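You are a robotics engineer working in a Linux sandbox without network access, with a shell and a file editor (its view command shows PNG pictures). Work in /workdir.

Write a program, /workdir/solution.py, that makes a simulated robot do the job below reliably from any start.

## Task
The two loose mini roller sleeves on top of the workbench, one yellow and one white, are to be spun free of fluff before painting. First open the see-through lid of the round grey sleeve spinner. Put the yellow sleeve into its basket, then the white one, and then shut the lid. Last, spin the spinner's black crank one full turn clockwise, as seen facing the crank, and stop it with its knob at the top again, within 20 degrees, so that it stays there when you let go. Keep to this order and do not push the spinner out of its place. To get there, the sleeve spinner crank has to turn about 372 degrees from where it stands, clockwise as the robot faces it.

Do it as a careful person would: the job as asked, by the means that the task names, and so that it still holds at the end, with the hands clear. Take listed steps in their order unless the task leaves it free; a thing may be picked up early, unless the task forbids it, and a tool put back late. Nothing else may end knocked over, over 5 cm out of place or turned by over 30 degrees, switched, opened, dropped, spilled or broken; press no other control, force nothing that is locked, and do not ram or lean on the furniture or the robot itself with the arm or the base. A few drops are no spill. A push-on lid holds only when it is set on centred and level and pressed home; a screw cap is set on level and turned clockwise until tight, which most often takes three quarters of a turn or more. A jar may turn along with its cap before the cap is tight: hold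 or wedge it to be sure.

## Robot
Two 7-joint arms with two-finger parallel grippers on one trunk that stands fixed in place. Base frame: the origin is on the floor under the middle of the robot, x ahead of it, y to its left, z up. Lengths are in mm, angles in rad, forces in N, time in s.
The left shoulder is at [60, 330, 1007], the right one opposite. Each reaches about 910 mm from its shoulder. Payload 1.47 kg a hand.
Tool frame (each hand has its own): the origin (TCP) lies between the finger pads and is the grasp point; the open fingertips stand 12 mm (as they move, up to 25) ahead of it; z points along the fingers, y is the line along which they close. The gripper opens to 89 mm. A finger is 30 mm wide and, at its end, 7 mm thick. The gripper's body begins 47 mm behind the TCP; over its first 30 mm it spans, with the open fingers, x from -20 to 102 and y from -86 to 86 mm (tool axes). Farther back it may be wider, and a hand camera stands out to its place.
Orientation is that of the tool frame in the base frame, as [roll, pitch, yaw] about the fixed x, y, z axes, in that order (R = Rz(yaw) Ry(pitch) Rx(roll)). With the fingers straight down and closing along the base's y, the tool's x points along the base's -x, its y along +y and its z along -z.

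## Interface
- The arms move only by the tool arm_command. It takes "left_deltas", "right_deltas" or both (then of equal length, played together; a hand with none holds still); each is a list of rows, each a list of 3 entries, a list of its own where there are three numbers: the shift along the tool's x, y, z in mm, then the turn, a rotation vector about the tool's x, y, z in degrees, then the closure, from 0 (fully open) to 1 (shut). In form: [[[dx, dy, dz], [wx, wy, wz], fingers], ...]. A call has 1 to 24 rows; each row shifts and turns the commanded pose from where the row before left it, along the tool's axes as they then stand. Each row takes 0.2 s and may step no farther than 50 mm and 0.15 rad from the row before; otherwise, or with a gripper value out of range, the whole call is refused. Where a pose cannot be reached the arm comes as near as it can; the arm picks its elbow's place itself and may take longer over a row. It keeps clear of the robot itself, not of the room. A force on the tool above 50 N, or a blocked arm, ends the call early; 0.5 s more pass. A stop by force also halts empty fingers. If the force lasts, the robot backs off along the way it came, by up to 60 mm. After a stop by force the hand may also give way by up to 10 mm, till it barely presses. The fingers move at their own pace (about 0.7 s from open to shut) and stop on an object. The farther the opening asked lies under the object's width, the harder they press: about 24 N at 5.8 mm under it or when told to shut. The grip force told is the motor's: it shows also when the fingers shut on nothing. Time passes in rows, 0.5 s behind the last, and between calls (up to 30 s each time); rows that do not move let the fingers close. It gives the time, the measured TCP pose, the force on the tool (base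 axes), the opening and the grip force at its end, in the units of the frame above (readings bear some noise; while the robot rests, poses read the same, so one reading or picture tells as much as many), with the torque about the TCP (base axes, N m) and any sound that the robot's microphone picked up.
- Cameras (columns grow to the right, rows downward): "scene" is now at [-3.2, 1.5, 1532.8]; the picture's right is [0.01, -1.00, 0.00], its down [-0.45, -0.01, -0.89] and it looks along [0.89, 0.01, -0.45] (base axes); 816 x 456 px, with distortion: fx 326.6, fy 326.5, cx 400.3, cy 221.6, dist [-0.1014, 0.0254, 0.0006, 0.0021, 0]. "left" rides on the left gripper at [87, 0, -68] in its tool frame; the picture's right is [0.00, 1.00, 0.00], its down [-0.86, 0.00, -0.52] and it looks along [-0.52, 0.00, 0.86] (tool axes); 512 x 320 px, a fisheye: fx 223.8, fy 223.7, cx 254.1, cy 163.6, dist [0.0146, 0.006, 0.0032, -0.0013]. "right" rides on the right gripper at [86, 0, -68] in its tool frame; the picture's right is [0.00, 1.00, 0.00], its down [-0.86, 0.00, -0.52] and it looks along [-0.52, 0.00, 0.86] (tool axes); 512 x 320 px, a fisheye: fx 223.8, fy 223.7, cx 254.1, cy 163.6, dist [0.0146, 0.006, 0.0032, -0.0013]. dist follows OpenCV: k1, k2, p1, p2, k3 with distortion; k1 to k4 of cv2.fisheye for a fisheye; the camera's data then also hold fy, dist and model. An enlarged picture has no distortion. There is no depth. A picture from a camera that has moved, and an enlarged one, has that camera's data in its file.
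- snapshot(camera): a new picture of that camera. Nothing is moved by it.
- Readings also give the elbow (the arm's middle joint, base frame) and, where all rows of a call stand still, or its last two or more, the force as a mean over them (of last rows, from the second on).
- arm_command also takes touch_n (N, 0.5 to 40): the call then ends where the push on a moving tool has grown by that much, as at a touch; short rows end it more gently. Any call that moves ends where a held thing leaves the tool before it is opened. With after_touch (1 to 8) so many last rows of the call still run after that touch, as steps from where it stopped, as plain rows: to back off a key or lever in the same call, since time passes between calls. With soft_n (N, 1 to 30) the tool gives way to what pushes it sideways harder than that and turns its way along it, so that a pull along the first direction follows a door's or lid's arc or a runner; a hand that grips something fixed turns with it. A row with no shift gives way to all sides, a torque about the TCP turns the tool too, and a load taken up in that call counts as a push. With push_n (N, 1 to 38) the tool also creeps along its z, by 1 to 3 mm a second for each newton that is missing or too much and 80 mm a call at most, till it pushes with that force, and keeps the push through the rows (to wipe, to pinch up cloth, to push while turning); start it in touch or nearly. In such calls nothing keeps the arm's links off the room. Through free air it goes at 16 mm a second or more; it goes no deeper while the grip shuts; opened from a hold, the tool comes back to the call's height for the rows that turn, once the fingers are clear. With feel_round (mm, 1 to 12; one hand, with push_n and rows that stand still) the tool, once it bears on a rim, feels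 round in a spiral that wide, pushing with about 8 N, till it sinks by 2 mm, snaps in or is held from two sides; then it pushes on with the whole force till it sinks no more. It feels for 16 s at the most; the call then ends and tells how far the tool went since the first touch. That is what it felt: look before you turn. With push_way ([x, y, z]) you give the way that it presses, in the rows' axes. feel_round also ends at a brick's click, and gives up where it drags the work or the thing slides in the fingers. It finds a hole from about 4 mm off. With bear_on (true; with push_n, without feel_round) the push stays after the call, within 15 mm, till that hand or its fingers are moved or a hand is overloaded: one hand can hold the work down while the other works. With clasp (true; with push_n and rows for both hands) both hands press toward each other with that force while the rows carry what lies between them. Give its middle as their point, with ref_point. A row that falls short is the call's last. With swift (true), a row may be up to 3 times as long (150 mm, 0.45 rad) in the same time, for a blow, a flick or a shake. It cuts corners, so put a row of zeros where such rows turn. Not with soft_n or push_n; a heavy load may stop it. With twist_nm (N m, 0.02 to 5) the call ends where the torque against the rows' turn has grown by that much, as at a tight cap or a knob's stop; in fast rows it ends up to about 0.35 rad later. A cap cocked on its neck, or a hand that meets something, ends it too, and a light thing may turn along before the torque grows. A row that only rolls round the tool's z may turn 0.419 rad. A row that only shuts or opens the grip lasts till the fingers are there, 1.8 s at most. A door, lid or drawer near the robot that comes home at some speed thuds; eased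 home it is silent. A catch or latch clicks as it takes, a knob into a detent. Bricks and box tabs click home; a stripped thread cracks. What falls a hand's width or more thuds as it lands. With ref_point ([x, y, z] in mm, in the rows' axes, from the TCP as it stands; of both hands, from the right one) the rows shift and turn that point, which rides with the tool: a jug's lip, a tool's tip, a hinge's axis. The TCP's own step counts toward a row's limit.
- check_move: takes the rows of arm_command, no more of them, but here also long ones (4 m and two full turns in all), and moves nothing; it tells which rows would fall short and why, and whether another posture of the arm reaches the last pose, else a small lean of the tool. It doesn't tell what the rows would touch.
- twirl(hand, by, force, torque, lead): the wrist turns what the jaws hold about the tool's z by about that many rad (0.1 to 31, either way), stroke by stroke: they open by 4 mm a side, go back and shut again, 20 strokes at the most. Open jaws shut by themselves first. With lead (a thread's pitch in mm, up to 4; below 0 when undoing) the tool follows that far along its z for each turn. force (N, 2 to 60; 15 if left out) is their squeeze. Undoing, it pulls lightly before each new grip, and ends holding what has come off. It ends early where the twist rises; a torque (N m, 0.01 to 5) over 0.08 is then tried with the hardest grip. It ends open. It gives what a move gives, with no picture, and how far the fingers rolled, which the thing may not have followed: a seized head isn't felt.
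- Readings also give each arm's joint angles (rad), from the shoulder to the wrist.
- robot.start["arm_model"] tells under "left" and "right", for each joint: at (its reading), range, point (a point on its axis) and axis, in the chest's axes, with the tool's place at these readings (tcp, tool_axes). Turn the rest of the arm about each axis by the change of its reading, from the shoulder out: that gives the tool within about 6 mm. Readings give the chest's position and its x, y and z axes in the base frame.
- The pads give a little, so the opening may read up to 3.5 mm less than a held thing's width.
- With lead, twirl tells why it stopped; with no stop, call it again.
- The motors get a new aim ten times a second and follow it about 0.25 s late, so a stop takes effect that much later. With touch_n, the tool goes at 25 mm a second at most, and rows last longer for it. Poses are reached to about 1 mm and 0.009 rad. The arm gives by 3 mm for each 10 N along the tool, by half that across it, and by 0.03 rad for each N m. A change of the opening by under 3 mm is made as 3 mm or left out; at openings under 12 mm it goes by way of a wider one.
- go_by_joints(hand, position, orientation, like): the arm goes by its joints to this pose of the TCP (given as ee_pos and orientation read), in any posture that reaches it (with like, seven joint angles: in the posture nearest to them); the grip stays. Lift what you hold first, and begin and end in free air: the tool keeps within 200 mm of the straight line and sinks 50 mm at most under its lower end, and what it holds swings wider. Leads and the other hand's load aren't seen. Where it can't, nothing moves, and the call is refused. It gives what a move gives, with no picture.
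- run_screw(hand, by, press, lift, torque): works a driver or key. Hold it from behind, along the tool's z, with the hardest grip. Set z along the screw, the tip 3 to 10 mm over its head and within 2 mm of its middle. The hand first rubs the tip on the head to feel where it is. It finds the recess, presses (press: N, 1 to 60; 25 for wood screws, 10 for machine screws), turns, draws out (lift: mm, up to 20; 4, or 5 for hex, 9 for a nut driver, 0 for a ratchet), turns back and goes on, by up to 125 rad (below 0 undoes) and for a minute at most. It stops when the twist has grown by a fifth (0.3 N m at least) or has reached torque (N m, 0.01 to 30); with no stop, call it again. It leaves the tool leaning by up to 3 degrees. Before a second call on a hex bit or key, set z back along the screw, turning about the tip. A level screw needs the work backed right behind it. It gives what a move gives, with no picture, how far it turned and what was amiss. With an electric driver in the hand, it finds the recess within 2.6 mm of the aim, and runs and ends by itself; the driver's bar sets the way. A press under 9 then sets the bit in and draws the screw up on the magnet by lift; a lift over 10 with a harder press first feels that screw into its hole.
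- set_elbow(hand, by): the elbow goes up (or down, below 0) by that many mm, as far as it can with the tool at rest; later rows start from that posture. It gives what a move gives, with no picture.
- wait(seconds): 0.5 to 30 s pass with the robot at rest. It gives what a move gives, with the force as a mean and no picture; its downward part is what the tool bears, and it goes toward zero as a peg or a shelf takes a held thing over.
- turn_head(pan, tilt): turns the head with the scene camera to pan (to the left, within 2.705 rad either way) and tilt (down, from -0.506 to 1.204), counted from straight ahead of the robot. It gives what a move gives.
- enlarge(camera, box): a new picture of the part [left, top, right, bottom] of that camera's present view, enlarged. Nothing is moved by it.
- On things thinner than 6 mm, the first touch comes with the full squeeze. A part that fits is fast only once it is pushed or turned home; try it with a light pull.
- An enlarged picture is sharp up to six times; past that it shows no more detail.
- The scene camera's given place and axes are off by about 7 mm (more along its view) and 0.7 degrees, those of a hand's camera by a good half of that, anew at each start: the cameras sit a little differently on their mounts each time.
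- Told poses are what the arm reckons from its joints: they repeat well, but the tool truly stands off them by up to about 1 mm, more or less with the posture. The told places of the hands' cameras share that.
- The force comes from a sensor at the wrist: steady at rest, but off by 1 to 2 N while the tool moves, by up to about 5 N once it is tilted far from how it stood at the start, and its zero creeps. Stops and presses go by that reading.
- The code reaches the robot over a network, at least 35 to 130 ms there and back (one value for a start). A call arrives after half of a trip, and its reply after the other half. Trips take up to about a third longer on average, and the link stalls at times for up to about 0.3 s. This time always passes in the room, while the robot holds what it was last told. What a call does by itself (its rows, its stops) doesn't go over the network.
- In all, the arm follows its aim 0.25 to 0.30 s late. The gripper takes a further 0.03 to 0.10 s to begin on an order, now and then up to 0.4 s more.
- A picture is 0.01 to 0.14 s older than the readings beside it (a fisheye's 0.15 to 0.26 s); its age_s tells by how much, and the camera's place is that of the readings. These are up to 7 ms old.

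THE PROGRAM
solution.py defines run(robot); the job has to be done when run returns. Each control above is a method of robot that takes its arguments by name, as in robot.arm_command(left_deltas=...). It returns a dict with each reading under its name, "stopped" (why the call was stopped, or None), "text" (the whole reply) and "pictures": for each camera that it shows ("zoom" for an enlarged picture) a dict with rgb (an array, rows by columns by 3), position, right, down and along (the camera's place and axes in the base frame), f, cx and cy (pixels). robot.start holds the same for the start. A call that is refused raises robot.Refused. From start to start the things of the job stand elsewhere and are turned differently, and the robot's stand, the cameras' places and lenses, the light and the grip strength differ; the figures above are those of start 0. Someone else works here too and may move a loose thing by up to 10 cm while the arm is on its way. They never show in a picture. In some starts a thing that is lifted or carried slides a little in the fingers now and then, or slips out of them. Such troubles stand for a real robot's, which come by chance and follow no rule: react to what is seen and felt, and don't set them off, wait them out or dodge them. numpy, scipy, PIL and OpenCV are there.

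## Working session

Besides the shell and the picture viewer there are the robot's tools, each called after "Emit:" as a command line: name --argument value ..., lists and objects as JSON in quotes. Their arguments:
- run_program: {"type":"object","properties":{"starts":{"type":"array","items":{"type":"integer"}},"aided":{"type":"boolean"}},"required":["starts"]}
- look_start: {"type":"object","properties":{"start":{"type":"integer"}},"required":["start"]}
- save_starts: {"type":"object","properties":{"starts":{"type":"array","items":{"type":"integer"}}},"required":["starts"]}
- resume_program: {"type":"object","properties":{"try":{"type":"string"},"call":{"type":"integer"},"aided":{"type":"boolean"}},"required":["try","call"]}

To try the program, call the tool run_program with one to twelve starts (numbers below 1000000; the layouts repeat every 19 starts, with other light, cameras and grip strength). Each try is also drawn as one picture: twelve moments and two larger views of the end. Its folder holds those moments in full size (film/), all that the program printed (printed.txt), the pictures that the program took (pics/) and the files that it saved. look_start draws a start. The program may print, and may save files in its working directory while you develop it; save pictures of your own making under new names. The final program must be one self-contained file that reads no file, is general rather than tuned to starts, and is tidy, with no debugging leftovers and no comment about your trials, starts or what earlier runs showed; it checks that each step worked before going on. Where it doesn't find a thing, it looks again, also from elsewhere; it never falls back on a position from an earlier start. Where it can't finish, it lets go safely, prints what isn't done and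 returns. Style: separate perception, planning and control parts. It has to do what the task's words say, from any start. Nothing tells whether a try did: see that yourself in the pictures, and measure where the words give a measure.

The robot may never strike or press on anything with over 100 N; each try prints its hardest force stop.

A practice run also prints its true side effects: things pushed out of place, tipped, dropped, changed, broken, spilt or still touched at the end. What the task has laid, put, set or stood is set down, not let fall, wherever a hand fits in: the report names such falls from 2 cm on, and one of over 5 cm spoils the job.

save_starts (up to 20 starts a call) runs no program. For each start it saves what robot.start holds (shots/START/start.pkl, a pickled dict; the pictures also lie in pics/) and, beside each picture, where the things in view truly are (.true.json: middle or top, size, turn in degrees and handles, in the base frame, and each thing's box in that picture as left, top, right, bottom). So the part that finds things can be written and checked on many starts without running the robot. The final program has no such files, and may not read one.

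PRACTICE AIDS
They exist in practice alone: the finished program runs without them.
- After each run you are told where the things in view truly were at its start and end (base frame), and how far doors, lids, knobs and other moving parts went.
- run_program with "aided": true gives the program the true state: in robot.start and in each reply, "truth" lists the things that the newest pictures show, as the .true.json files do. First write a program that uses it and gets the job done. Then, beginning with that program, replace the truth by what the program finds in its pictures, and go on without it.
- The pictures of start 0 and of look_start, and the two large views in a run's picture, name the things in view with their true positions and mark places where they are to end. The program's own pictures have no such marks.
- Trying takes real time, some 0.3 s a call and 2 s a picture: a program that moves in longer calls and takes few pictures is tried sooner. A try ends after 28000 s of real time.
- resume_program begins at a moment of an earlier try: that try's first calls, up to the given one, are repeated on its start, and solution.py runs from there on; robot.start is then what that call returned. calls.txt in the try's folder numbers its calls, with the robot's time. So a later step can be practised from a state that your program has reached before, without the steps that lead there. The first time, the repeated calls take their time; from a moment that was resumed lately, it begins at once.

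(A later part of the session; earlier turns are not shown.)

Emit:
run_program --starts '[55,57,58,59,61,62,63,64,65,66,67,68]' --aided false

```text
start 55: the program ran to its end; ended at 360 s after 248 calls; force stops 0; side effects: none; picture: runs/030_start55/film.png
truly, at the start (base frame, mm): sleeve spinner lid middle [640.0, -89.0, 1112.0], turned to -0.0 degrees (shut 0.0, open 100.0); new mini sleeve middle [689.0, 344.0, 930.0], turned -6.0 degrees; new mini sleeve middle [704.0, 247.0, 930.0], turned -40.0 degrees; sleeve spinner crank middle [481.0, -72.0, 993.0], turned to 168.0 degrees (shut 0.0, open 360.0); sleeve spinner basket middle [640.0, -100.0, 1014.0], turned to 1008.0 degrees (shut 0.0, open 360.0)
truly, at the end (base frame, mm): sleeve spinner lid middle [640.0, -89.0, 1112.0], turned to -0.0 degrees (shut 0.0, open 100.0); new mini sleeve middle [669.0, -98.0, 1027.0], turned -3.0 degrees; new mini sleeve middle [617.0, -109.0, 1027.0], turned -20.0 degrees; sleeve spinner crank middle [481.0, -77.0, 993.0], turned to 535.3 degrees (shut 0.0, open 360.0)
truly, parts that move: sleeve spinner lid turns from 0 (shut) to 100 (open) degrees: -0 at the start, -0 to 96.1 on the way, -0 at the end; sleeve spinner crank turns from 0 (shut) to 360 (open) degrees: 168 at the start, 167.9 to 535.3 on the way, 535.3 at the end; sleeve spinner basket turns from 0 (shut) to 360 (open) degrees: 1008 at the start, 1007.4 to 3212 on the way, 3212 at the end; sleeve spinner basket turns from 0 (shut) to 360 (open) degrees: 1008 at the start, 1007.4 to 1008 on the way, 1007.4 at the end; batten frame left screw turns from 0 (shut) to 1440 (open) degrees: -0 at the start, -0 to -0 on the way, -0 at the end; batten frame left screw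 shank slides from 0 (shut) to 12 (open) mm: 0 at the start, 0 to 0 on the way, 0 at the end; batten frame right screw turns from 0 (shut) to 1440 (open) degrees: -0 at the start, -0 to -0 on the way, -0 at the end; batten frame right screw shank slides from 0 (shut) to 12 (open) mm: 0 at the start, 0 to 0 on the way, 0 at the end
Done: both sleeves are in the spinner, its lid is shut and its crank has gone round once.

start 57: the program ran to its end; ended at 367 s after 248 calls; force stops 0; side effects: none; picture: runs/030_start57/film.png
truly, at the start (base frame, mm): sleeve spinner lid middle [640.0, -89.0, 1112.0], turned to -0.0 degrees (shut 0.0, open 100.0); new mini sleeve middle [632.0, 286.0, 930.0], turned 51.0 degrees; new mini sleeve middle [665.0, 363.0, 930.0], turned 146.0 degrees; sleeve spinner crank middle [481.0, -72.0, 993.0], turned to 168.0 degrees (shut 0.0, open 360.0); sleeve spinner basket middle [640.0, -100.0, 1014.0], turned to 1008.0 degrees (shut 0.0, open 360.0)
truly, at the end (base frame, mm): sleeve spinner lid middle [640.0, -89.0, 1112.0], turned to -0.0 degrees (shut 0.0, open 100.0); new mini sleeve middle [668.0, -95.0, 1027.0], turned 50.0 degrees; new mini sleeve middle [616.0, -110.0, 1027.0], turned 158.0 degrees; sleeve spinner crank middle [481.0, -77.0, 993.0], turned to 535.8 degrees (shut 0.0, open 360.0)
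truly, parts that move: sleeve spinner lid turns from 0 (shut) to 100 (open) degrees: -0 at the start, -0 to 96 on the way, -0 at the end; sleeve spinner crank turns from 0 (shut) to 360 (open) degrees: 168 at the start, 167.9 to 535.8 on the way, 535.8 at the end; sleeve spinner basket turns from 0 (shut) to 360 (open) degrees: 1008 at the start, 1007.6 to 3214.7 on the way, 3214.7 at the end; sleeve spinner basket turns from 0 (shut) to 360 (open) degrees: 1008 at the start, 1007.3 to 2139.3 on the way, 2139.3 at the end; batten frame left screw shank slides from 0 (shut) to 12 (open) mm: 0 at the start, 0 to 0 on the way, 0 at the end; batten frame left screw turns from 0 (shut) to 1440 (open) degrees: -0 at the start, -0 to -0 on the way, -0 at the end; batten frame right screw turns from 0 (shut) to 1440 (open) degrees: -0 at the start, -0 to -0 on the way, -0 at the end; batten frame right screw shank slides from 0 (shut) to 12 (open) mm: 0 at the start, 0 to 0 on the way, 0 at the end
Done: both sleeves are in the spinner, its lid is shut and its crank has gone round once.

start 58: the program ran to its end; ended at 363 s after 247 calls; force stops 0; side effects: none; picture: runs/030_start58/film.png
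truly, at the start (base frame, mm): sleeve spinner lid middle [640.0, -139.0, 1112.0], turned to -0.0 degrees (shut 0.0, open 100.0); new mini sleeve middle [779.0, 144.0, 930.0], turned -166.0 degrees; new mini sleeve middle [478.0, 107.0, 930.0], turned -115.0 degrees; sleeve spinner crank middle [481.0, -122.0, 993.0], turned to 168.0 degrees (shut 0.0, open 360.0); sleeve spinner basket middle [640.0, -150.0, 1014.0], turned to 1008.0 degrees (shut 0.0, open 360.0)
truly, at the end (base frame, mm): sleeve spinner lid middle [640.0, -139.0, 1112.0], turned to -0.0 degrees (shut 0.0, open 100.0); new mini sleeve middle [674.0, -143.0, 1027.0], turned -145.0 degrees; new mini sleeve middle [623.0, -157.0, 1027.0], turned -66.0 degrees; sleeve spinner crank middle [481.0, -128.0, 993.0], turned to 536.3 degrees (shut 0.0, open 360.0)
truly, parts that move: sleeve spinner lid turns from 0 (shut) to 100 (open) degrees: -0 at the start, -0 to 96.3 on the way, -0 at the end; sleeve spinner crank turns from 0 (shut) to 360 (open) degrees: 168 at the start, 167.9 to 536.3 on the way, 536.3 at the end; sleeve spinner basket turns from 0 (shut) to 360 (open) degrees: 1008 at the start, 1007.5 to 3217.8 on the way, 3217.8 at the end; sleeve spinner basket turns from 0 (shut) to 360 (open) degrees: 1008 at the start, 1007.8 to 1008 on the way, 1007.8 at the end; heat gun switch slides from 0 (shut) to 14 (open) mm: 0 at the start, 0 to 0 on the way, 0 at the end; cordless driver direction switch slides from 0 (shut) to 14 (open) mm: 0 at the start, 0 to 0 on the way, 0 at the end; batten frame left screw turns from 0 (shut) to 1440 (open) degrees: -0 at the start, -0 to -0 on the way, -0 at the end; batten frame left screw shank slides from 0 (shut) to 12 (open) mm: 0 at the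 start, 0 to 0 on the way, 0 at the end
Done: both sleeves are in the spinner, its lid is shut and its crank has gone round once.

start 59: the program ran to its end; ended at 426 s after 306 calls; force stops 0; side effects: none; picture: runs/030_start59/film.png
truly, at the start (base frame, mm): sleeve spinner lid middle [690.0, -139.0, 1112.0], turned to -0.0 degrees (shut 0.0, open 100.0); new mini sleeve middle [619.0, 325.0, 930.0], turned 135.0 degrees; new mini sleeve middle [821.0, 180.0, 930.0], turned 32.0 degrees; sleeve spinner crank middle [531.0, -122.0, 993.0], turned to 168.0 degrees (shut 0.0, open 360.0)
truly, at the end (base frame, mm): sleeve spinner lid middle [690.0, -139.0, 1112.0], turned to -0.0 degrees (shut 0.0, open 100.0); new mini sleeve middle [707.0, -129.0, 1027.0], turned 134.0 degrees; new mini sleeve middle [669.0, -157.0, 1027.0], turned 55.0 degrees; sleeve spinner crank middle [531.0, -126.0, 993.0], turned to 534.6 degrees (shut 0.0, open 360.0)
truly, parts that move: sleeve spinner lid turns from 0 (shut) to 100 (open) degrees: -0 at the start, -0 to 96.6 on the way, -0 at the end; sleeve spinner crank turns from 0 (shut) to 360 (open) degrees: 168 at the start, 167.9 to 534.6 on the way, 534.6 at the end; sleeve spinner basket turns from 0 (shut) to 360 (open) degrees: 1008 at the start, 1007.3 to 3207.9 on the way, 3207.9 at the end; sleeve spinner basket turns from 0 (shut) to 360 (open) degrees: 1008 at the start, 1007.3 to 1008 on the way, 1007.3 at the end; batten frame left screw turns from 0 (shut) to 1440 (open) degrees: -0 at the start, -0 to -0 on the way, -0 at the end; batten frame right screw turns from 0 (shut) to 1440 (open) degrees: -0 at the start, -0 to -0 on the way, -0 at the end; batten frame left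 screw shank slides from 0 (shut) to 12 (open) mm: 0 at the start, 0 to 0 on the way, 0 at the end; batten frame right screw shank slides from 0 (shut) to 12 (open) mm: 0 at the start, 0 to 0 on the way, 0 at the end
Done: both sleeves are in the spinner, its lid is shut and its crank has gone round once.

start 61: the program ran to its end; ended at 362 s after 251 calls; force stops 0; side effects: none; picture: runs/030_start61/film.png
truly, at the start (base frame, mm): sleeve spinner lid middle [640.0, -39.0, 1112.0], turned to -0.0 degrees (shut 0.0, open 100.0); new mini sleeve middle [534.0, 398.0, 930.0], turned 107.0 degrees; new mini sleeve middle [648.0, 239.0, 930.0], turned 4.0 degrees; sleeve spinner crank middle [481.0, -22.0, 993.0], turned to 168.0 degrees (shut 0.0, open 360.0)
truly, at the end (base frame, mm): sleeve spinner lid middle [640.0, -39.0, 1112.0], turned to -0.0 degrees (shut 0.0, open 100.0); new mini sleeve middle [667.0, -52.0, 1027.0], turned 98.0 degrees; new mini sleeve middle [607.0, -60.0, 1027.0], turned 33.0 degrees; sleeve spinner crank middle [481.0, -27.0, 993.0], turned to 535.1 degrees (shut 0.0, open 360.0)
truly, parts that move: sleeve spinner lid turns from 0 (shut) to 100 (open) degrees: -0 at the start, -0 to 95.8 on the way, -0 at the end; sleeve spinner crank turns from 0 (shut) to 360 (open) degrees: 168 at the start, 167.9 to 535.1 on the way, 535.1 at the end; sleeve spinner basket turns from 0 (shut) to 360 (open) degrees: 1008 at the start, 1007.6 to 3210.8 on the way, 3210.8 at the end; sleeve spinner basket turns from 0 (shut) to 360 (open) degrees: 1008 at the start, 1007.2 to 2134.2 on the way, 2134.2 at the end; batten frame left screw turns from 0 (shut) to 1440 (open) degrees: -0 at the start, -0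 to -0 on the way, -0 at the end; batten frame left screw shank slides from 0 (shut) to 12 (open) mm: 0 at the start, 0 to 0 on the way, 0 at the end; batten frame right screw turns from 0 (shut) to 1440 (open) degrees: -0 at the start, -0 to -0 on the way, -0 at the end; batten frame right screw shank slides from 0 (shut) to 12 (open) mm: 0 at the start, 0 to 0 on the way, 0 at the end
Done: both sleeves are in the spinner, its lid is shut and its crank has gone round once.

start 62: the program ran to its end; ended at 467 s after 321 calls; force stops 0; side effects: none; picture: runs/030_start62/film.png
truly, at the start (base frame, mm): sleeve spinner lid middle [640.0, -139.0, 1112.0], turned to -0.0 degrees (shut 0.0, open 100.0); new mini sleeve middle [521.0, 205.0, 930.0], turned -97.0 degrees; new mini sleeve middle [727.0, 88.0, 930.0], turned -14.0 degrees; sleeve spinner crank middle [481.0, -122.0, 993.0], turned to 168.0 degrees (shut 0.0, open 360.0); sleeve spinner basket middle [640.0, -150.0, 1014.0], turned to 1008.0 degrees (shut 0.0, open 360.0)
truly, at the end (base frame, mm): sleeve spinner lid middle [640.0, -139.0, 1112.0], turned to -0.0 degrees (shut 0.0, open 100.0); new mini sleeve middle [645.0, -123.0, 1027.0], turned -75.0 degrees; new mini sleeve middle [612.0, -158.0, 1027.0], turned 28.0 degrees; sleeve spinner crank middle [481.0, -128.0, 993.0], turned to 536.4 degrees (shut 0.0, open 360.0)
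truly, parts that move: sleeve spinner lid turns from 0 (shut) to 100 (open) degrees: -0 at the start, -0 to 96.1 on the way, -0 at the end; sleeve spinner crank turns from 0 (shut) to 360 (open) degrees: 168 at the start, 167.7 to 536.4 on the way, 536.4 at the end; sleeve spinner basket turns from 0 (shut) to 360 (open) degrees: 1008 at the start, 1007.4 to 3218.4 on the way, 3218.4 at the end; sleeve spinner basket turns from 0 (shut) to 360 (open) degrees: 1008 at the start, 1006.4 to 2157.9 on the way, 2157.9 at the end; batten frame left screw turns from 0 (shut) to 1440 (open) degrees: -0 at the start, -0 to -0 on the way, -0 at the end; batten frame left screw shank slides from 0 (shut) to 12 (open) mm: 0 at the start, 0 to 0 on the way, 0 at the end; heat gun switch slides from 0 (shut) to 14 (open) mm: 0 at the start, 0 to 0 on the way, 0 at the end; batten frame right screw turns from 0 (shut) to 1440 (open) degrees: -0 at the start, -0 to -0 on the way, -0 at the end
Done: both sleeves are in the spinner, its lid is shut and its crank has gone round once.

start 63: the program ran to its end; ended at 368 s after 249 calls; force stops 0; side effects: none; picture: runs/030_start63/film.png
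truly, at the start (base frame, mm): sleeve spinner lid middle [640.0, -89.0, 1112.0], turned to -0.0 degrees (shut 0.0, open 100.0); new mini sleeve middle [774.0, 181.0, 930.0], turned 173.0 degrees; new mini sleeve middle [638.0, 235.0, 930.0], turned 123.0 degrees; sleeve spinner crank middle [481.0, -72.0, 993.0], turned to 168.0 degrees (shut 0.0, open 360.0); sleeve spinner basket middle [640.0, -100.0, 1014.0], turned to 1008.0 degrees (shut 0.0, open 360.0)
truly, at the end (base frame, mm): sleeve spinner lid middle [640.0, -89.0, 1112.0], turned to -0.0 degrees (shut 0.0, open 100.0); new mini sleeve middle [670.0, -92.0, 1027.0], turned -156.0 degrees; new mini sleeve middle [620.0, -112.0, 1027.0], turned 156.0 degrees; sleeve spinner crank middle [481.0, -78.0, 993.0], turned to 536.9 degrees (shut 0.0, open 360.0)
truly, parts that move: sleeve spinner lid turns from 0 (shut) to 100 (open) degrees: -0 at the start, -0 to 96.5 on the way, -0 at the end; sleeve spinner crank turns from 0 (shut) to 360 (open) degrees: 168 at the start, 167.9 to 536.9 on the way, 536.9 at the end; sleeve spinner basket turns from 0 (shut) to 360 (open) degrees: 1008 at the start, 1007.4 to 3221.5 on the way, 3221.5 at the end; sleeve spinner basket turns from 0 (shut) to 360 (open) degrees: 1008 at the start, 1007.4 to 1008 on the way, 1007.4 at the end; heat gun switch slides from 0 (shut) to 14 (open) mm: 0 at the start, 0 to 0 on the way, 0 at the end; cordless driver direction switch slides from 0 (shut) to 14 (open) mm: 0 at the start, 0 to 0 on the way, 0 at the end; batten frame left screw turns from 0 (shut) to 1440 (open) degrees: -0 at the start, -0 to -0 on the way, -0 at the end; batten frame left screw shank slides from 0 (shut) to 12 (open) mm: 0 at the start,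 0 to 0 on the way, 0 at the end
Done: both sleeves are in the spinner, its lid is shut and its crank has gone round once.

start 64: the program ran to its end; ended at 345 s after 250 calls; force stops 0; side effects: none; picture: runs/030_start64/film.png
truly, at the start (base frame, mm): sleeve spinner lid middle [640.0, -139.0, 1112.0], turned to -0.0 degrees (shut 0.0, open 100.0); new mini sleeve middle [540.0, 304.0, 930.0], turned -127.0 degrees; new mini sleeve middle [593.0, 246.0, 930.0], turned 6.0 degrees; sleeve spinner crank middle [481.0, -122.0, 993.0], turned to 168.0 degrees (shut 0.0, open 360.0); sleeve spinner basket middle [640.0, -150.0, 1014.0], turned to 1008.0 degrees (shut 0.0, open 360.0)
truly, at the end (base frame, mm): sleeve spinner lid middle [640.0, -139.0, 1112.0], turned to -0.0 degrees (shut 0.0, open 100.0); new mini sleeve middle [672.0, -146.0, 1027.0], turned -118.0 degrees; new mini sleeve middle [615.0, -156.0, 1027.0], turned 25.0 degrees; sleeve spinner crank middle [481.0, -127.0, 993.0], turned to 535.1 degrees (shut 0.0, open 360.0)
truly, parts that move: sleeve spinner lid turns from 0 (shut) to 100 (open) degrees: -0 at the start, -0 to 96.7 on the way, -0 at the end; sleeve spinner crank turns from 0 (shut) to 360 (open) degrees: 168 at the start, 167.8 to 535.1 on the way, 535.1 at the end; sleeve spinner basket turns from 0 (shut) to 360 (open) degrees: 1008 at the start, 1007 to 3210.5 on the way, 3210.5 at the end; sleeve spinner basket turns from 0 (shut) to 360 (open) degrees: 1008 at the start, 1007 to 1008 on the way, 1007 at the end; batten frame left screw turns from 0 (shut) to 1440 (open) degrees: -0 at the start, -0 to -0 on the way, -0 at the end; batten frame left screw shank slides from 0 (shut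) to 12 (open) mm: 0 at the start, 0 to 0 on the way, 0 at the end; batten frame right screw turns from 0 (shut) to 1440 (open) degrees: -0 at the start, -0 to -0 on the way, -0 at the end; batten frame right screw shank slides from 0 (shut) to 12 (open) mm: 0 at the start, 0 to 0 on the way, 0 at the end
Done: both sleeves are in the spinner, its lid is shut and its crank has gone round once.

start 65: the program ran to its end; ended at 373 s after 262 calls; force stops 0; side effects: none; picture: runs/030_start65/film.png
truly, at the start (base frame, mm): sleeve spinner lid middle [690.0, -89.0, 1112.0], turned to -0.0 degrees (shut 0.0, open 100.0); new mini sleeve middle [553.0, 260.0, 930.0], turned 106.0 degrees; new mini sleeve middle [705.0, 86.0, 930.0], turned -65.0 degrees; sleeve spinner crank middle [531.0, -72.0, 993.0], turned to 168.0 degrees (shut 0.0, open 360.0)
truly, at the end (base frame, mm): sleeve spinner lid middle [690.0, -89.0, 1112.0], turned to -0.0 degrees (shut 0.0, open 100.0); new mini sleeve middle [688.0, -75.0, 1027.0], turned 145.0 degrees; new mini sleeve middle [670.0, -123.0, 1027.0], turned 36.0 degrees; sleeve spinner crank middle [531.0, -81.0, 993.0], turned to 540.8 degrees (shut 0.0, open 360.0)
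truly, parts that move: sleeve spinner lid turns from 0 (shut) to 100 (open) degrees: -0 at the start, -0 to 95.9 on the way, -0 at the end; sleeve spinner crank turns from 0 (shut) to 360 (open) degrees: 168 at the start, 167.9 to 540.8 on the way, 540.8 at the end; sleeve spinner basket turns from 0 (shut) to 360 (open) degrees: 1008 at the start, 1007.2 to 3244.8 on the way, 3244.8 at the end; sleeve spinner basket turns from 0 (shut) to 360 (open) degrees: 1008 at the start, 1007.5 to 1008 on the way, 1007.5 at the end; batten frame left screw turns from 0 (shut) to 1440 (open) degrees: -0 at the start, -0 to -0 on the way, -0 at the end; batten frame left screw shank slides from 0 (shut) to 12 (open) mm: 0 at the start, 0 to 0 on the way, 0 at the end; heat gun switch slides from 0 (shut) to 14 (open) mm: 0 at the start, 0 to 0 on the way, 0 at the end
Done: both sleeves are in the spinner, its lid is shut and its crank has gone round once.

start 66: the program ran to its end; ended at 360 s after 250 calls; force stops 0; side effects: none; picture: runs/030_start66/film.png
truly, at the start (base frame, mm): sleeve spinner lid middle [690.0, -39.0, 1112.0], turned to -0.0 degrees (shut 0.0, open 100.0); new mini sleeve middle [550.0, 395.0, 930.0], turned 12.0 degrees; new mini sleeve middle [689.0, 451.0, 930.0], turned 54.0 degrees; sleeve spinner crank middle [531.0, -22.0, 993.0], turned to 168.0 degrees (shut 0.0, open 360.0)
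truly, at the end (base frame, mm): sleeve spinner lid middle [690.0, -39.0, 1112.0], turned to -0.0 degrees (shut 0.0, open 100.0); new mini sleeve middle [721.0, -47.0, 1027.0], turned 15.0 degrees; new mini sleeve middle [667.0, -59.0, 1027.0], turned 59.0 degrees; sleeve spinner crank middle [531.0, -26.0, 993.0], turned to 534.5 degrees (shut 0.0, open 360.0)
truly, parts that move: sleeve spinner lid turns from 0 (shut) to 100 (open) degrees: -0 at the start, -0 to 96.1 on the way, -0 at the end; sleeve spinner crank turns from 0 (shut) to 360 (open) degrees: 168 at the start, 167.9 to 534.5 on the way, 534.5 at the end; sleeve spinner basket turns from 0 (shut) to 360 (open) degrees: 1008 at the start, 1007.3 to 3207 on the way, 3207 at the end; sleeve spinner basket turns from 0 (shut) to 360 (open) degrees: 1008 at the start, 1007.5 to 1008 on the way, 1007.5 at the end; batten frame left screw shank slides from 0 (shut) to 12 (open) mm: 0 at the start, 0 to 0 on the way, 0 at the end; batten frame left screw turns from 0 (shut) to 1440 (open) degrees: -0 at the start, -0 to -0 on the way, -0 at the end; batten frame right screw turns from 0 (shut) to 1440 (open) degrees: -0 at the start, -0 to -0 on the way, -0 at the end; batten frame right screw shank slides from 0 (shut) to 12 (open) mm: 0 at the start, 0 to 0 on the way, 0 at the end
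Done: both sleeves are in the spinner, its lid is shut and its crank has gone round once.

start 67: the program ran to its end; ended at 378 s after 263 calls; force stops 0; side effects: none; picture: runs/030_start67/film.png
truly, at the start (base frame, mm): sleeve spinner lid middle [690.0, -139.0, 1112.0], turned to -0.0 degrees (shut 0.0, open 100.0); new mini sleeve middle [643.0, 148.0, 930.0], turned 54.0 degrees; new mini sleeve middle [572.0, 179.0, 930.0], turned 60.0 degrees; sleeve spinner crank middle [531.0, -122.0, 993.0], turned to 168.0 degrees (shut 0.0, open 360.0)
truly, at the end (base frame, mm): sleeve spinner lid middle [690.0, -139.0, 1112.0], turned to -0.0 degrees (shut 0.0, open 100.0); new mini sleeve middle [702.0, -131.0, 1027.0], turned 98.0 degrees; new mini sleeve middle [680.0, -178.0, 1027.0], turned 70.0 degrees; sleeve spinner crank middle [531.0, -127.0, 993.0], turned to 536.1 degrees (shut 0.0, open 360.0)
truly, parts that move: sleeve spinner lid turns from 0 (shut) to 100 (open) degrees: -0 at the start, -0 to 96.3 on the way, -0 at the end; sleeve spinner crank turns from 0 (shut) to 360 (open) degrees: 168 at the start, 167.9 to 536.1 on the way, 536.1 at the end; sleeve spinner basket turns from 0 (shut) to 360 (open) degrees: 1008 at the start, 1007.7 to 3216.7 on the way, 3216.7 at the end; sleeve spinner basket turns from 0 (shut) to 360 (open) degrees: 1008 at the start, 1007.8 to 1008 on the way, 1007.9 at the end; batten frame left screw turns from 0 (shut) to 1440 (open) degrees: -0 at the start, -0 to -0 on the way, -0 at the end; batten frame left screw shank slides from 0 (shut) to 12 (open) mm: 0 at the start, 0 to 0 on the way, 0 at the end
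Done: both sleeves are in the spinner, its lid is shut and its crank has gone round once.

start 68: the program ran to its end; ended at 355 s after 253 calls; force stops 0; side effects: none; picture: runs/030_start68/film.png
truly, at the start (base frame, mm): sleeve spinner lid middle [640.0, -39.0, 1112.0], turned to -0.0 degrees (shut 0.0, open 100.0); new mini sleeve middle [553.0, 413.0, 930.0], turned -19.0 degrees; new mini sleeve middle [761.0, 270.0, 930.0], turned 107.0 degrees; sleeve spinner crank middle [481.0, -22.0, 993.0], turned to 168.0 degrees (shut 0.0, open 360.0)
truly, at the end (base frame, mm): sleeve spinner lid middle [640.0, -39.0, 1112.0], turned to -0.0 degrees (shut 0.0, open 100.0); new mini sleeve middle [670.0, -44.0, 1027.0], turned -19.0 degrees; new mini sleeve middle [618.0, -59.0, 1027.0], turned 129.0 degrees; sleeve spinner crank middle [481.0, -27.0, 993.0], turned to 535.4 degrees (shut 0.0, open 360.0)
truly, parts that move: sleeve spinner lid turns from 0 (shut) to 100 (open) degrees: -0 at the start, -0 to 96.1 on the way, -0 at the end; sleeve spinner crank turns from 0 (shut) to 360 (open) degrees: 168 at the start, 167.9 to 535.4 on the way, 535.4 at the end; sleeve spinner basket turns from 0 (shut) to 360 (open) degrees: 1008 at the start, 1007.3 to 3212.2 on the way, 3212.2 at the end; sleeve spinner basket turns from 0 (shut) to 360 (open) degrees: 1008 at the start, 1007.3 to 1008 on the way, 1007.3 at the end; batten frame left screw turns from 0 (shut) to 1440 (open) degrees: -0 at the start, -0 to -0 on the way, -0 at the end; batten frame left screw shank slides from 0 (shut) to 12 (open) mm: 0 at the start, 0 to 0 on the way, 0 at the end; batten frame right screw turns from 0 (shut) to 1440 (open) degrees: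 -0 at the start, -0 to -0 on the way, -0 at the end; batten frame right screw shank slides from 0 (shut) to 12 (open) mm: 0 at the start, 0 to 0 on the way, 0 at the end
Done: both sleeves are in the spinner, its lid is shut and its crank has gone round once.
```

```bash
cd /workdir && cat dev/pics.py; for s in 59 62; do echo == $s; ls runs/030_start$s/pics | grep png | sed 's/.png//' | tr '\n' ' '; echo; sed -n 1,3p runs/030_start$s/calls.txt | cut -c1-300; done
```

```text
# pics.py run n n n ... : montage of a run's pictures by number
import sys,glob,cv2,numpy as np
d=f'/workdir/runs/{sys.argv[1]}/pics/'
F=[glob.glob(d+'%03d_*.png'%int(n))[0] for n in sys.argv[2:]]
W,H,cols=400,260,4
out=np.zeros((H*((len(F)+cols-1)//cols),W*cols,3),np.uint8)
for i,f in enumerate(F):
    im=cv2.imread(f); k=min(W/im.shape[1],H/im.shape[0]); im=cv2.resize(im,None,fx=k,fy=k,interpolation=cv2.INTER_AREA)[:H,:W]
    cv2.putText(im,f.split('/')[-1][:-4],(4,16),0,0.55,(0,0,255),2)
    out[i//cols*H:][:im.shape[0],i%cols*W:][:,:im.shape[1]]=im
cv2.imwrite('/workdir/dev/out.png',out)
== 59
000_left 000_right 000_scene 008_scene 009_zoom 010_zoom 012_scene 013_zoom 023_left 024_zoom 029_left 030_zoom 037_left 038_zoom 049_right 050_zoom 056_right 057_zoom 064_right 065_zoom 073_scene 074_zoom 075_zoom 076_zoom 085_right 103_scene 104_zoom 105_zoom 106_zoom 108_scene 109_zoom 110_zoom 111_zoom 121_right 122_zoom 125_right 126_zoom 130_right 131_zoom 147_right 156_right 157_zoom 165_scene 166_zoom 167_zoom 175_left 176_zoom 179_left 180_zoom 183_left 184_zoom 199_scene 200_zoom 201_zoom 208_right 209_zoom 210_zoom 212_zoom 213_zoom 225_left 226_zoom 229_left 230_zoom 233_left 234_zoom 247_left 255_left 256_zoom 263_scene 264_zoom 272_right 289_scene 290_zoom 292_scene 293_zoom 300_right 317_scene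 318_zoom 327_left 343_scene 344_zoom 
1 1.2 s go_by_joints
2 2.6 s go_by_joints
3 3.9 s go_by_joints
== 62
000_left 000_right 000_scene 008_scene 009_zoom 010_zoom 012_scene 013_zoom 023_left 024_zoom 028_left 029_zoom 036_left 037_zoom 049_right 050_zoom 056_right 057_zoom 066_right 067_zoom 077_scene 078_zoom 079_zoom 081_scene 082_zoom 092_left 093_zoom 103_left 104_zoom 113_left 114_zoom 129_right 130_zoom 135_right 136_zoom 142_right 143_zoom 150_scene 151_zoom 152_zoom 153_zoom 161_right 176_scene 177_zoom 178_zoom 179_zoom 181_scene 182_zoom 183_zoom 184_zoom 193_right 194_zoom 197_right 198_zoom 202_right 203_zoom 219_right 227_right 228_zoom 237_scene 238_zoom 239_zoom 246_left 247_zoom 251_left 252_zoom 255_left 256_zoom 269_left 277_left 278_zoom 284_scene 285_zoom 292_right 307_scene 308_zoom 310_scene 311_zoom 317_right 333_scene 334_zoom 341_left 357_scene 358_zoom 
1 2.0 s go_by_joints
2 3.3 s go_by_joints
3 4.7 s go_by_joints
```

View /workdir/runs/030_start62/film.png

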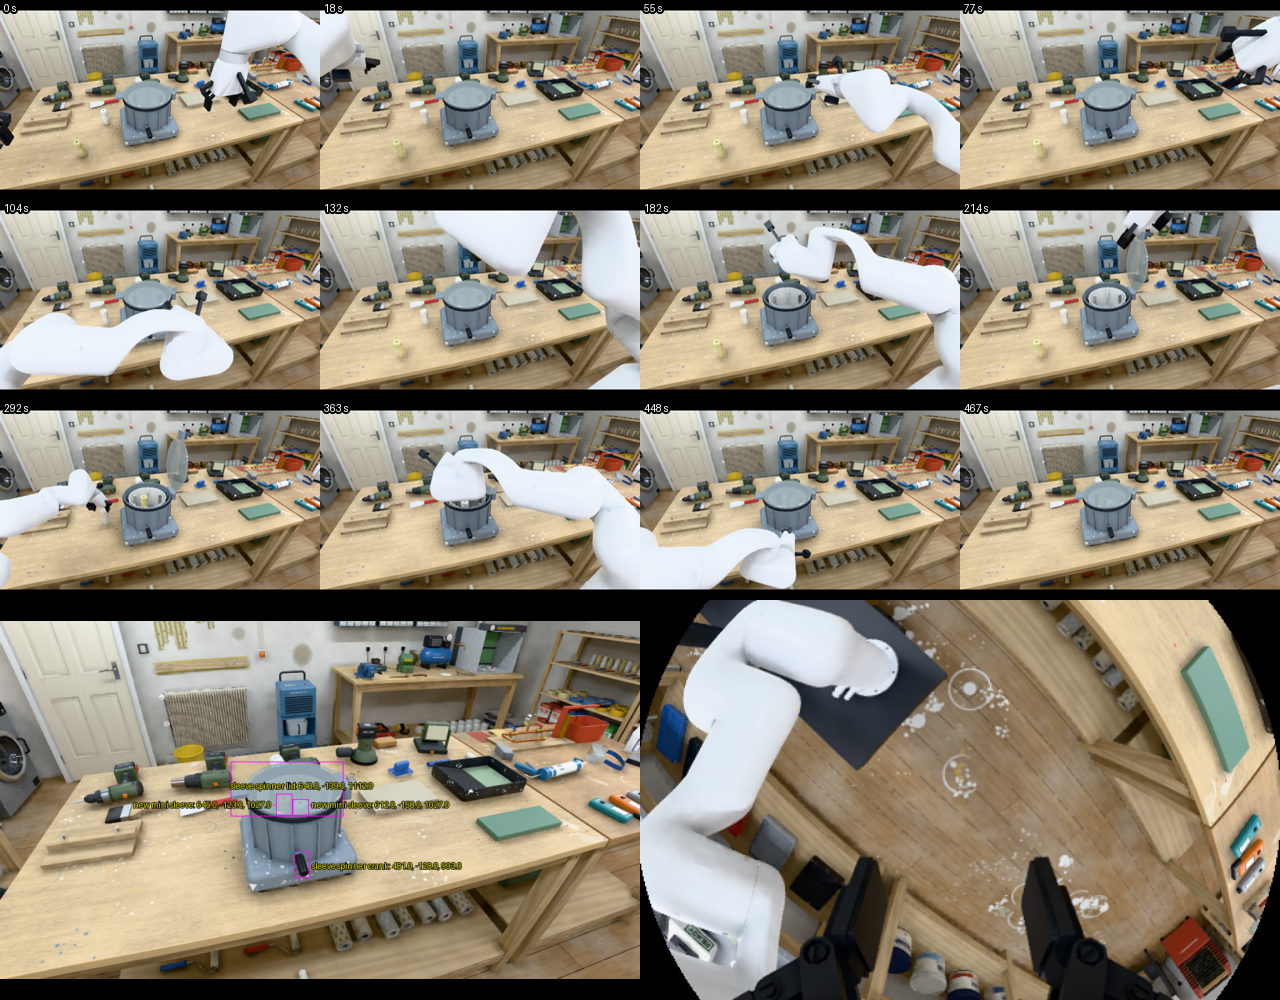

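View /workdir/runs/030_start59/film.png

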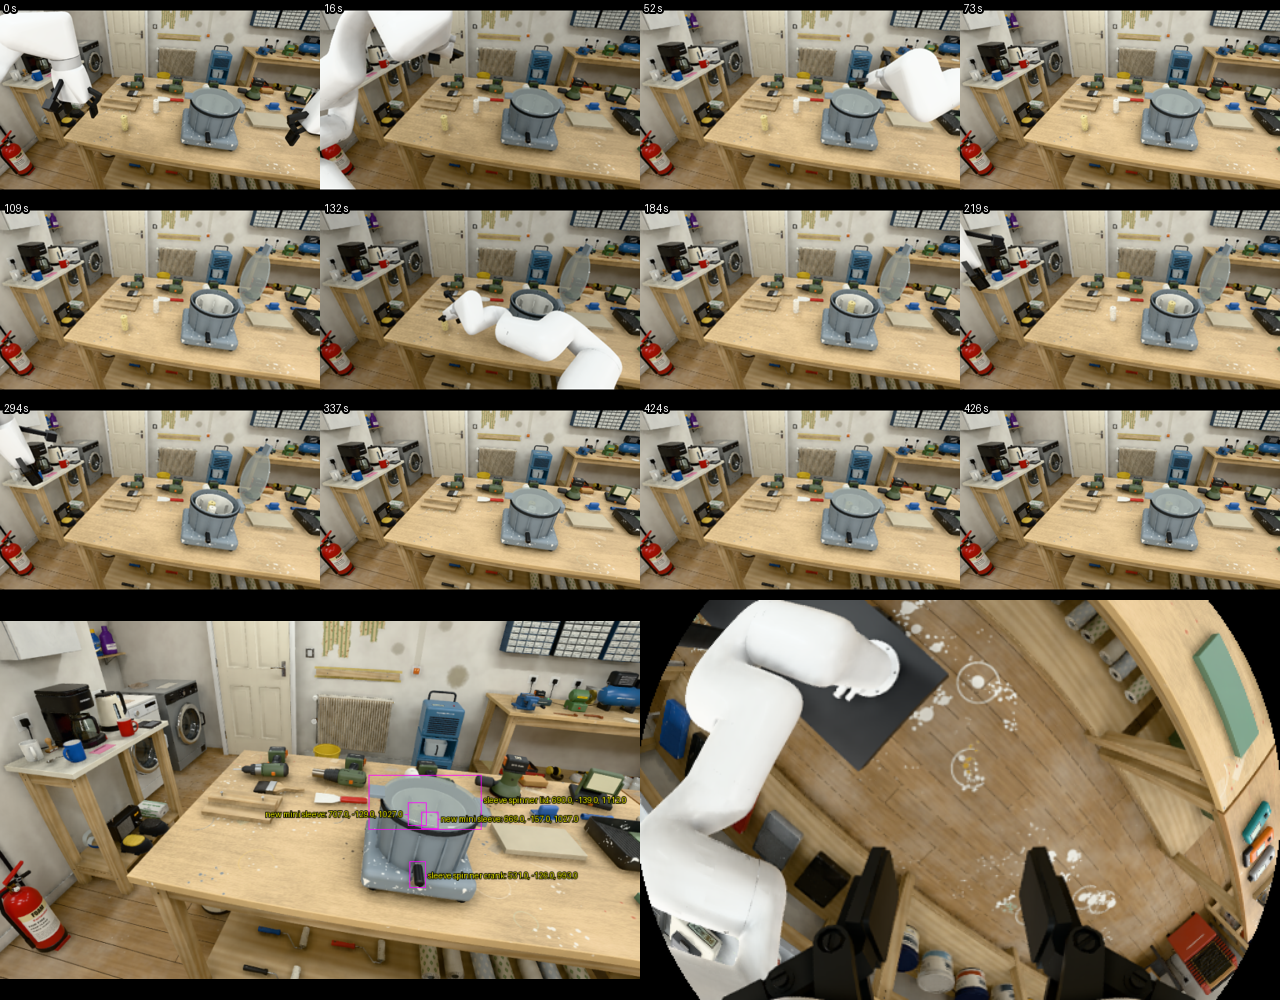

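```bash
cd /workdir && sed -n 176,200p runs/030_start59/calls.txt | cut -c1-200; python3 dev/pics.py 030_start59 167 180 184 199 201 209 210 213 226 234 247 256; cp dev/out.png dev/o59.png; python3 dev/pics.py 030_start62 013 024 029 037 050 057 067 082 093 104 114 130 136 143
```

```text
176 229.1 s go_by_joints
177 230.6 s go_by_joints
178 231.9 s arm_command
179 233.0 s wait
180 233.1 s snapshot
181 233.2 s enlarge
182 233.4 s enlarge
183 233.5 s enlarge
184 233.6 s enlarge
185 238.2 s go_by_joints
186 239.7 s go_by_joints
187 241.1 s go_by_joints
188 242.4 s go_by_joints
189 244.3 s go_by_joints
190 245.6 s go_by_joints
191 246.9 s go_by_joints
192 247.9 s arm_command
193 249.2 s arm_command
194 250.3 s wait
195 250.3 s snapshot
196 250.4 s enlarge
197 253.2 s arm_command
198 254.2 s wait
199 254.3 s snapshot
200 254.4 s enlarge
```

View /workdir/dev/o59.png

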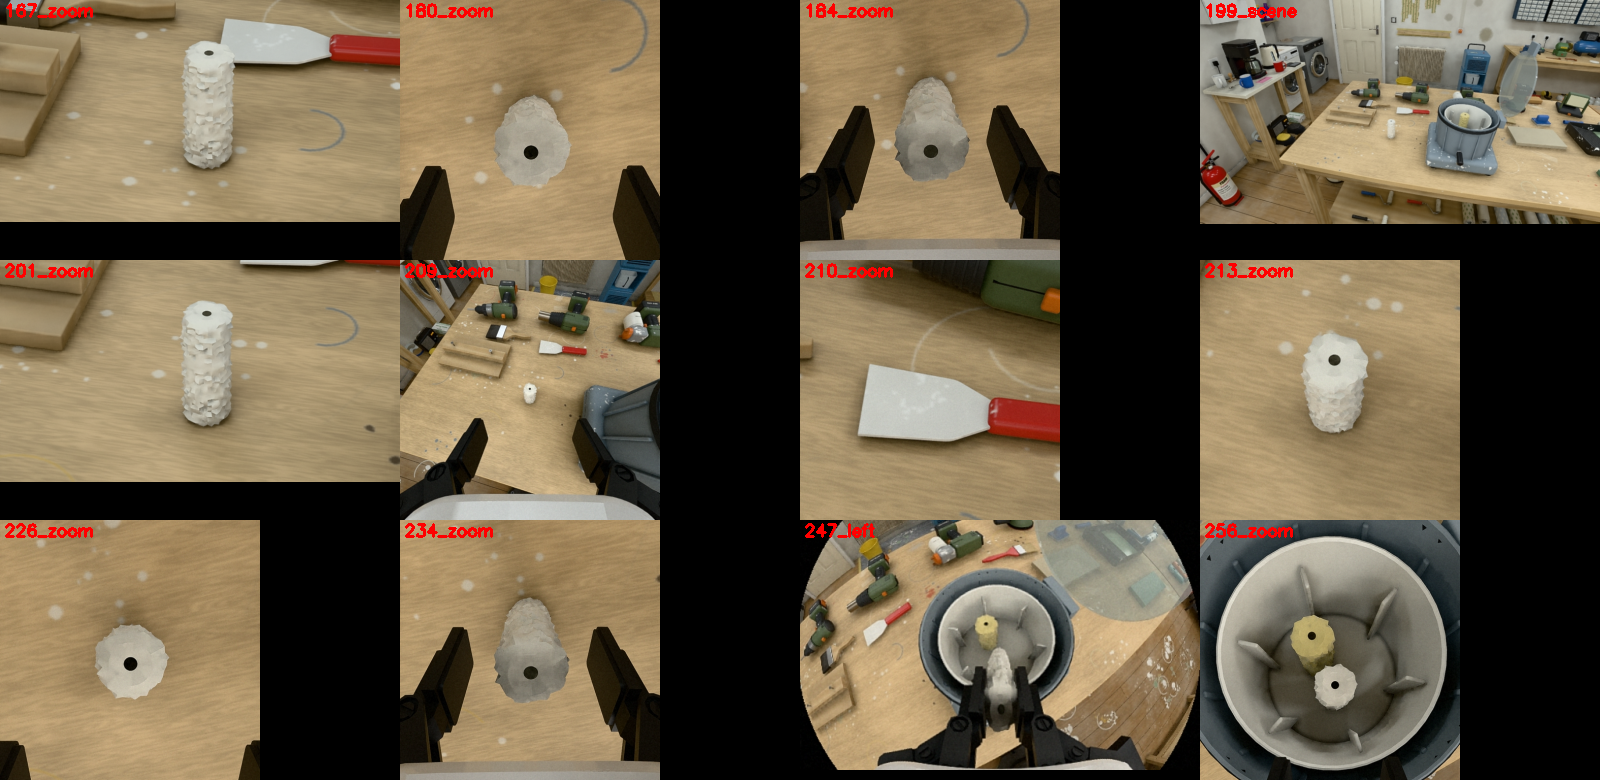

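View /workdir/dev/out.png

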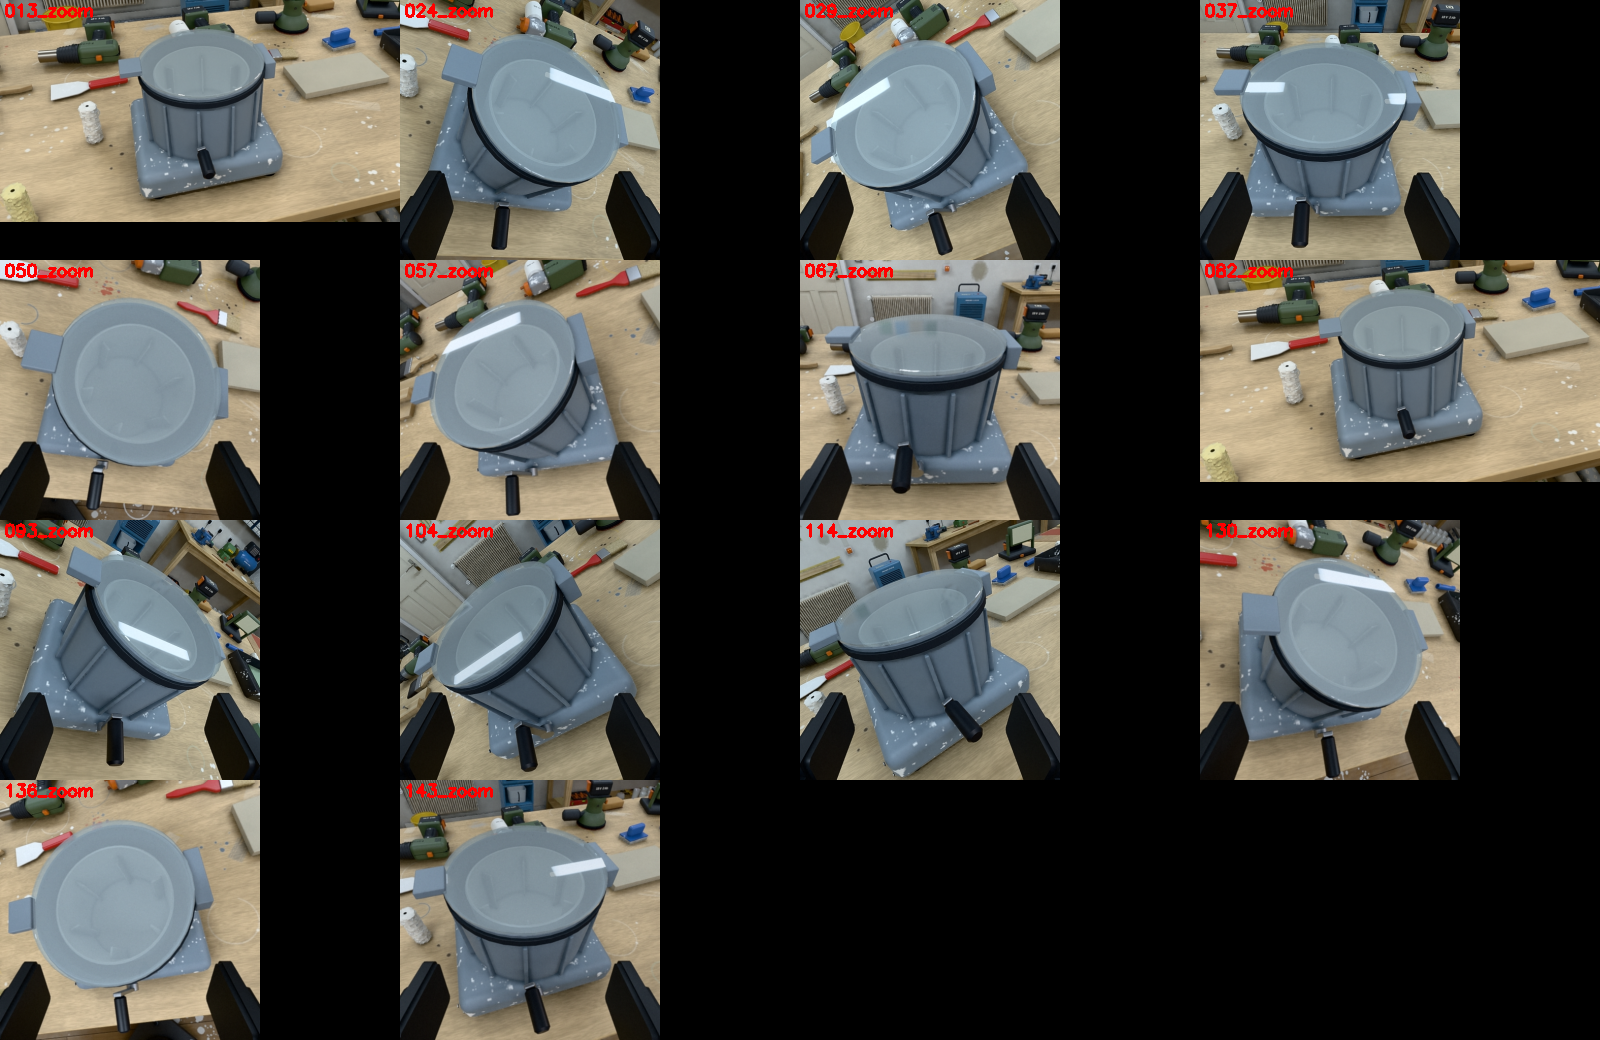

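```bash
cd /workdir && sed -n 152,172p runs/030_start59/calls.txt | cut -c1-200; cat runs/030_start62/pics/024_zoom.json; echo; cat runs/030_start62/pics/023_left.json; echo; cat runs/030_start62/pics/008_scene.json; echo; cat dev/replay.py; sed -n 55,75p runs/030_start62/calls.txt
```

```text
152 201.0 s wait
153 201.1 s snapshot
154 201.2 s enlarge
155 203.7 s arm_command
156 204.8 s wait
157 204.8 s snapshot
158 204.9 s enlarge
159 205.8 s arm_command
160 207.7 s arm_command
161 209.3 s arm_command
162 210.3 s arm_command
163 212.8 s arm_command
164 213.8 s arm_command
165 215.2 s arm_command
166 216.6 s arm_command
167 217.9 s go_by_joints
168 219.2 s go_by_joints
169 220.5 s go_by_joints
170 221.6 s wait
171 221.7 s snapshot
172 222.3 s enlarge
{"position": [456.2, -22.5, 1323.3], "right": [0.0542, -0.9118, 0.4071], "down": [-0.883, -0.2341, -0.4068], "along": [0.4661, -0.3374, -0.8178], "f": 402.5, "cx": 256.0, "cy": 254.7, "age_s": 0.224}
{"position": [456.2, -22.5, 1323.3], "right": [0.0543, -0.9118, 0.4071], "down": [-0.883, -0.2341, -0.4068], "along": [0.4661, -0.3374, -0.8178], "f": 223.8, "cx": 254.1, "cy": 163.6, "fy": 223.7, "dist": [0.0146, 0.006, 0.0032, -0.0013], "model": "fisheye", "age_s": 0.227}
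{"position": [-9.9, -26.2, 1521.9], "right": [-0.273, -0.962, 0.0], "down": [-0.5286, 0.15, -0.8355], "along": [0.8038, -0.2281, -0.5495], "f": 396.4, "cx": 400.3, "cy": 221.6, "fy": 396.2, "dist": [-0.1014, 0.0254, 0.0006, 0.0021, 0], "model": "radial", "age_s": 0.043}
# offline copies of the views of unaided runs, with the run's own calibration
exec(open('/workdir/dev/data.py').read())
import re
def run_views(run):
    R=records(run); cache=f'/workdir/runs/{run}/calib.pkl'
    if not os.path.exists(cache):
        r0=[r for r in R if r.cam=='scene' and not r.zoom][0]
        sp,c0=search_spinner(mkview(r0),grid(np.array([0,0,880.]),1200,8))
        E=Eyes(None); V=[mkview(r) for r in R if r.zoom and 'close_view' in r.who]
        sp=E.calibrate(V,sp)
        pickle.dump((sp.origin,sp.yaw,E.mounts,E.bench_colours),open(cache,'wb'))
    o,yaw,mounts,cols=pickle.load(open(cache,'rb')); E=Eyes(None); E.mounts=mounts; E.bench_colours=cols
    return R,Spinner(o,yaw,radians(-12),LID_OPEN),(lambda r:E.corrected(mkview(r)))
UNAIDED=[os.path.basename(d) for d in sorted(glob.glob('/workdir/runs/0*')) if int(os.path.basename(d)[:3])>=17 and os.path.exists(d+'/log.json')]
def grey(c): return np.repeat((np.clip(c,0,1)*255).astype(np.uint8)[...,None],3,2)
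def sheet(ims,cols,size=256,path='/workdir/dev/out.png'):
    ims=[cv2.resize(i,(size,size),interpolation=cv2.INTER_AREA) for i in ims]
    while len(ims)%cols: ims.append(0*ims[0])
    cv2.imwrite(path,np.vstack([np.hstack(ims[i:i+cols]) for i in range(0,len(ims),cols)])[...,::-1])
55 66.7 s wait
56 66.8 s snapshot
57 67.0 s enlarge
58 69.8 s arm_command
59 71.4 s go_by_joints
60 73.0 s go_by_joints
61 74.7 s go_by_joints
62 77.0 s go_by_joints
63 78.6 s go_by_joints
64 79.7 s wait
65 79.9 s snapshot
66 80.7 s enlarge
67 81.0 s enlarge
68 82.2 s wait
69 82.3 s snapshot
70 82.5 s enlarge
71 85.0 s go_by_joints
72 87.5 s go_by_joints
73 89.3 s go_by_joints
74 91.8 s go_by_joints
75 93.1 s arm_command
```

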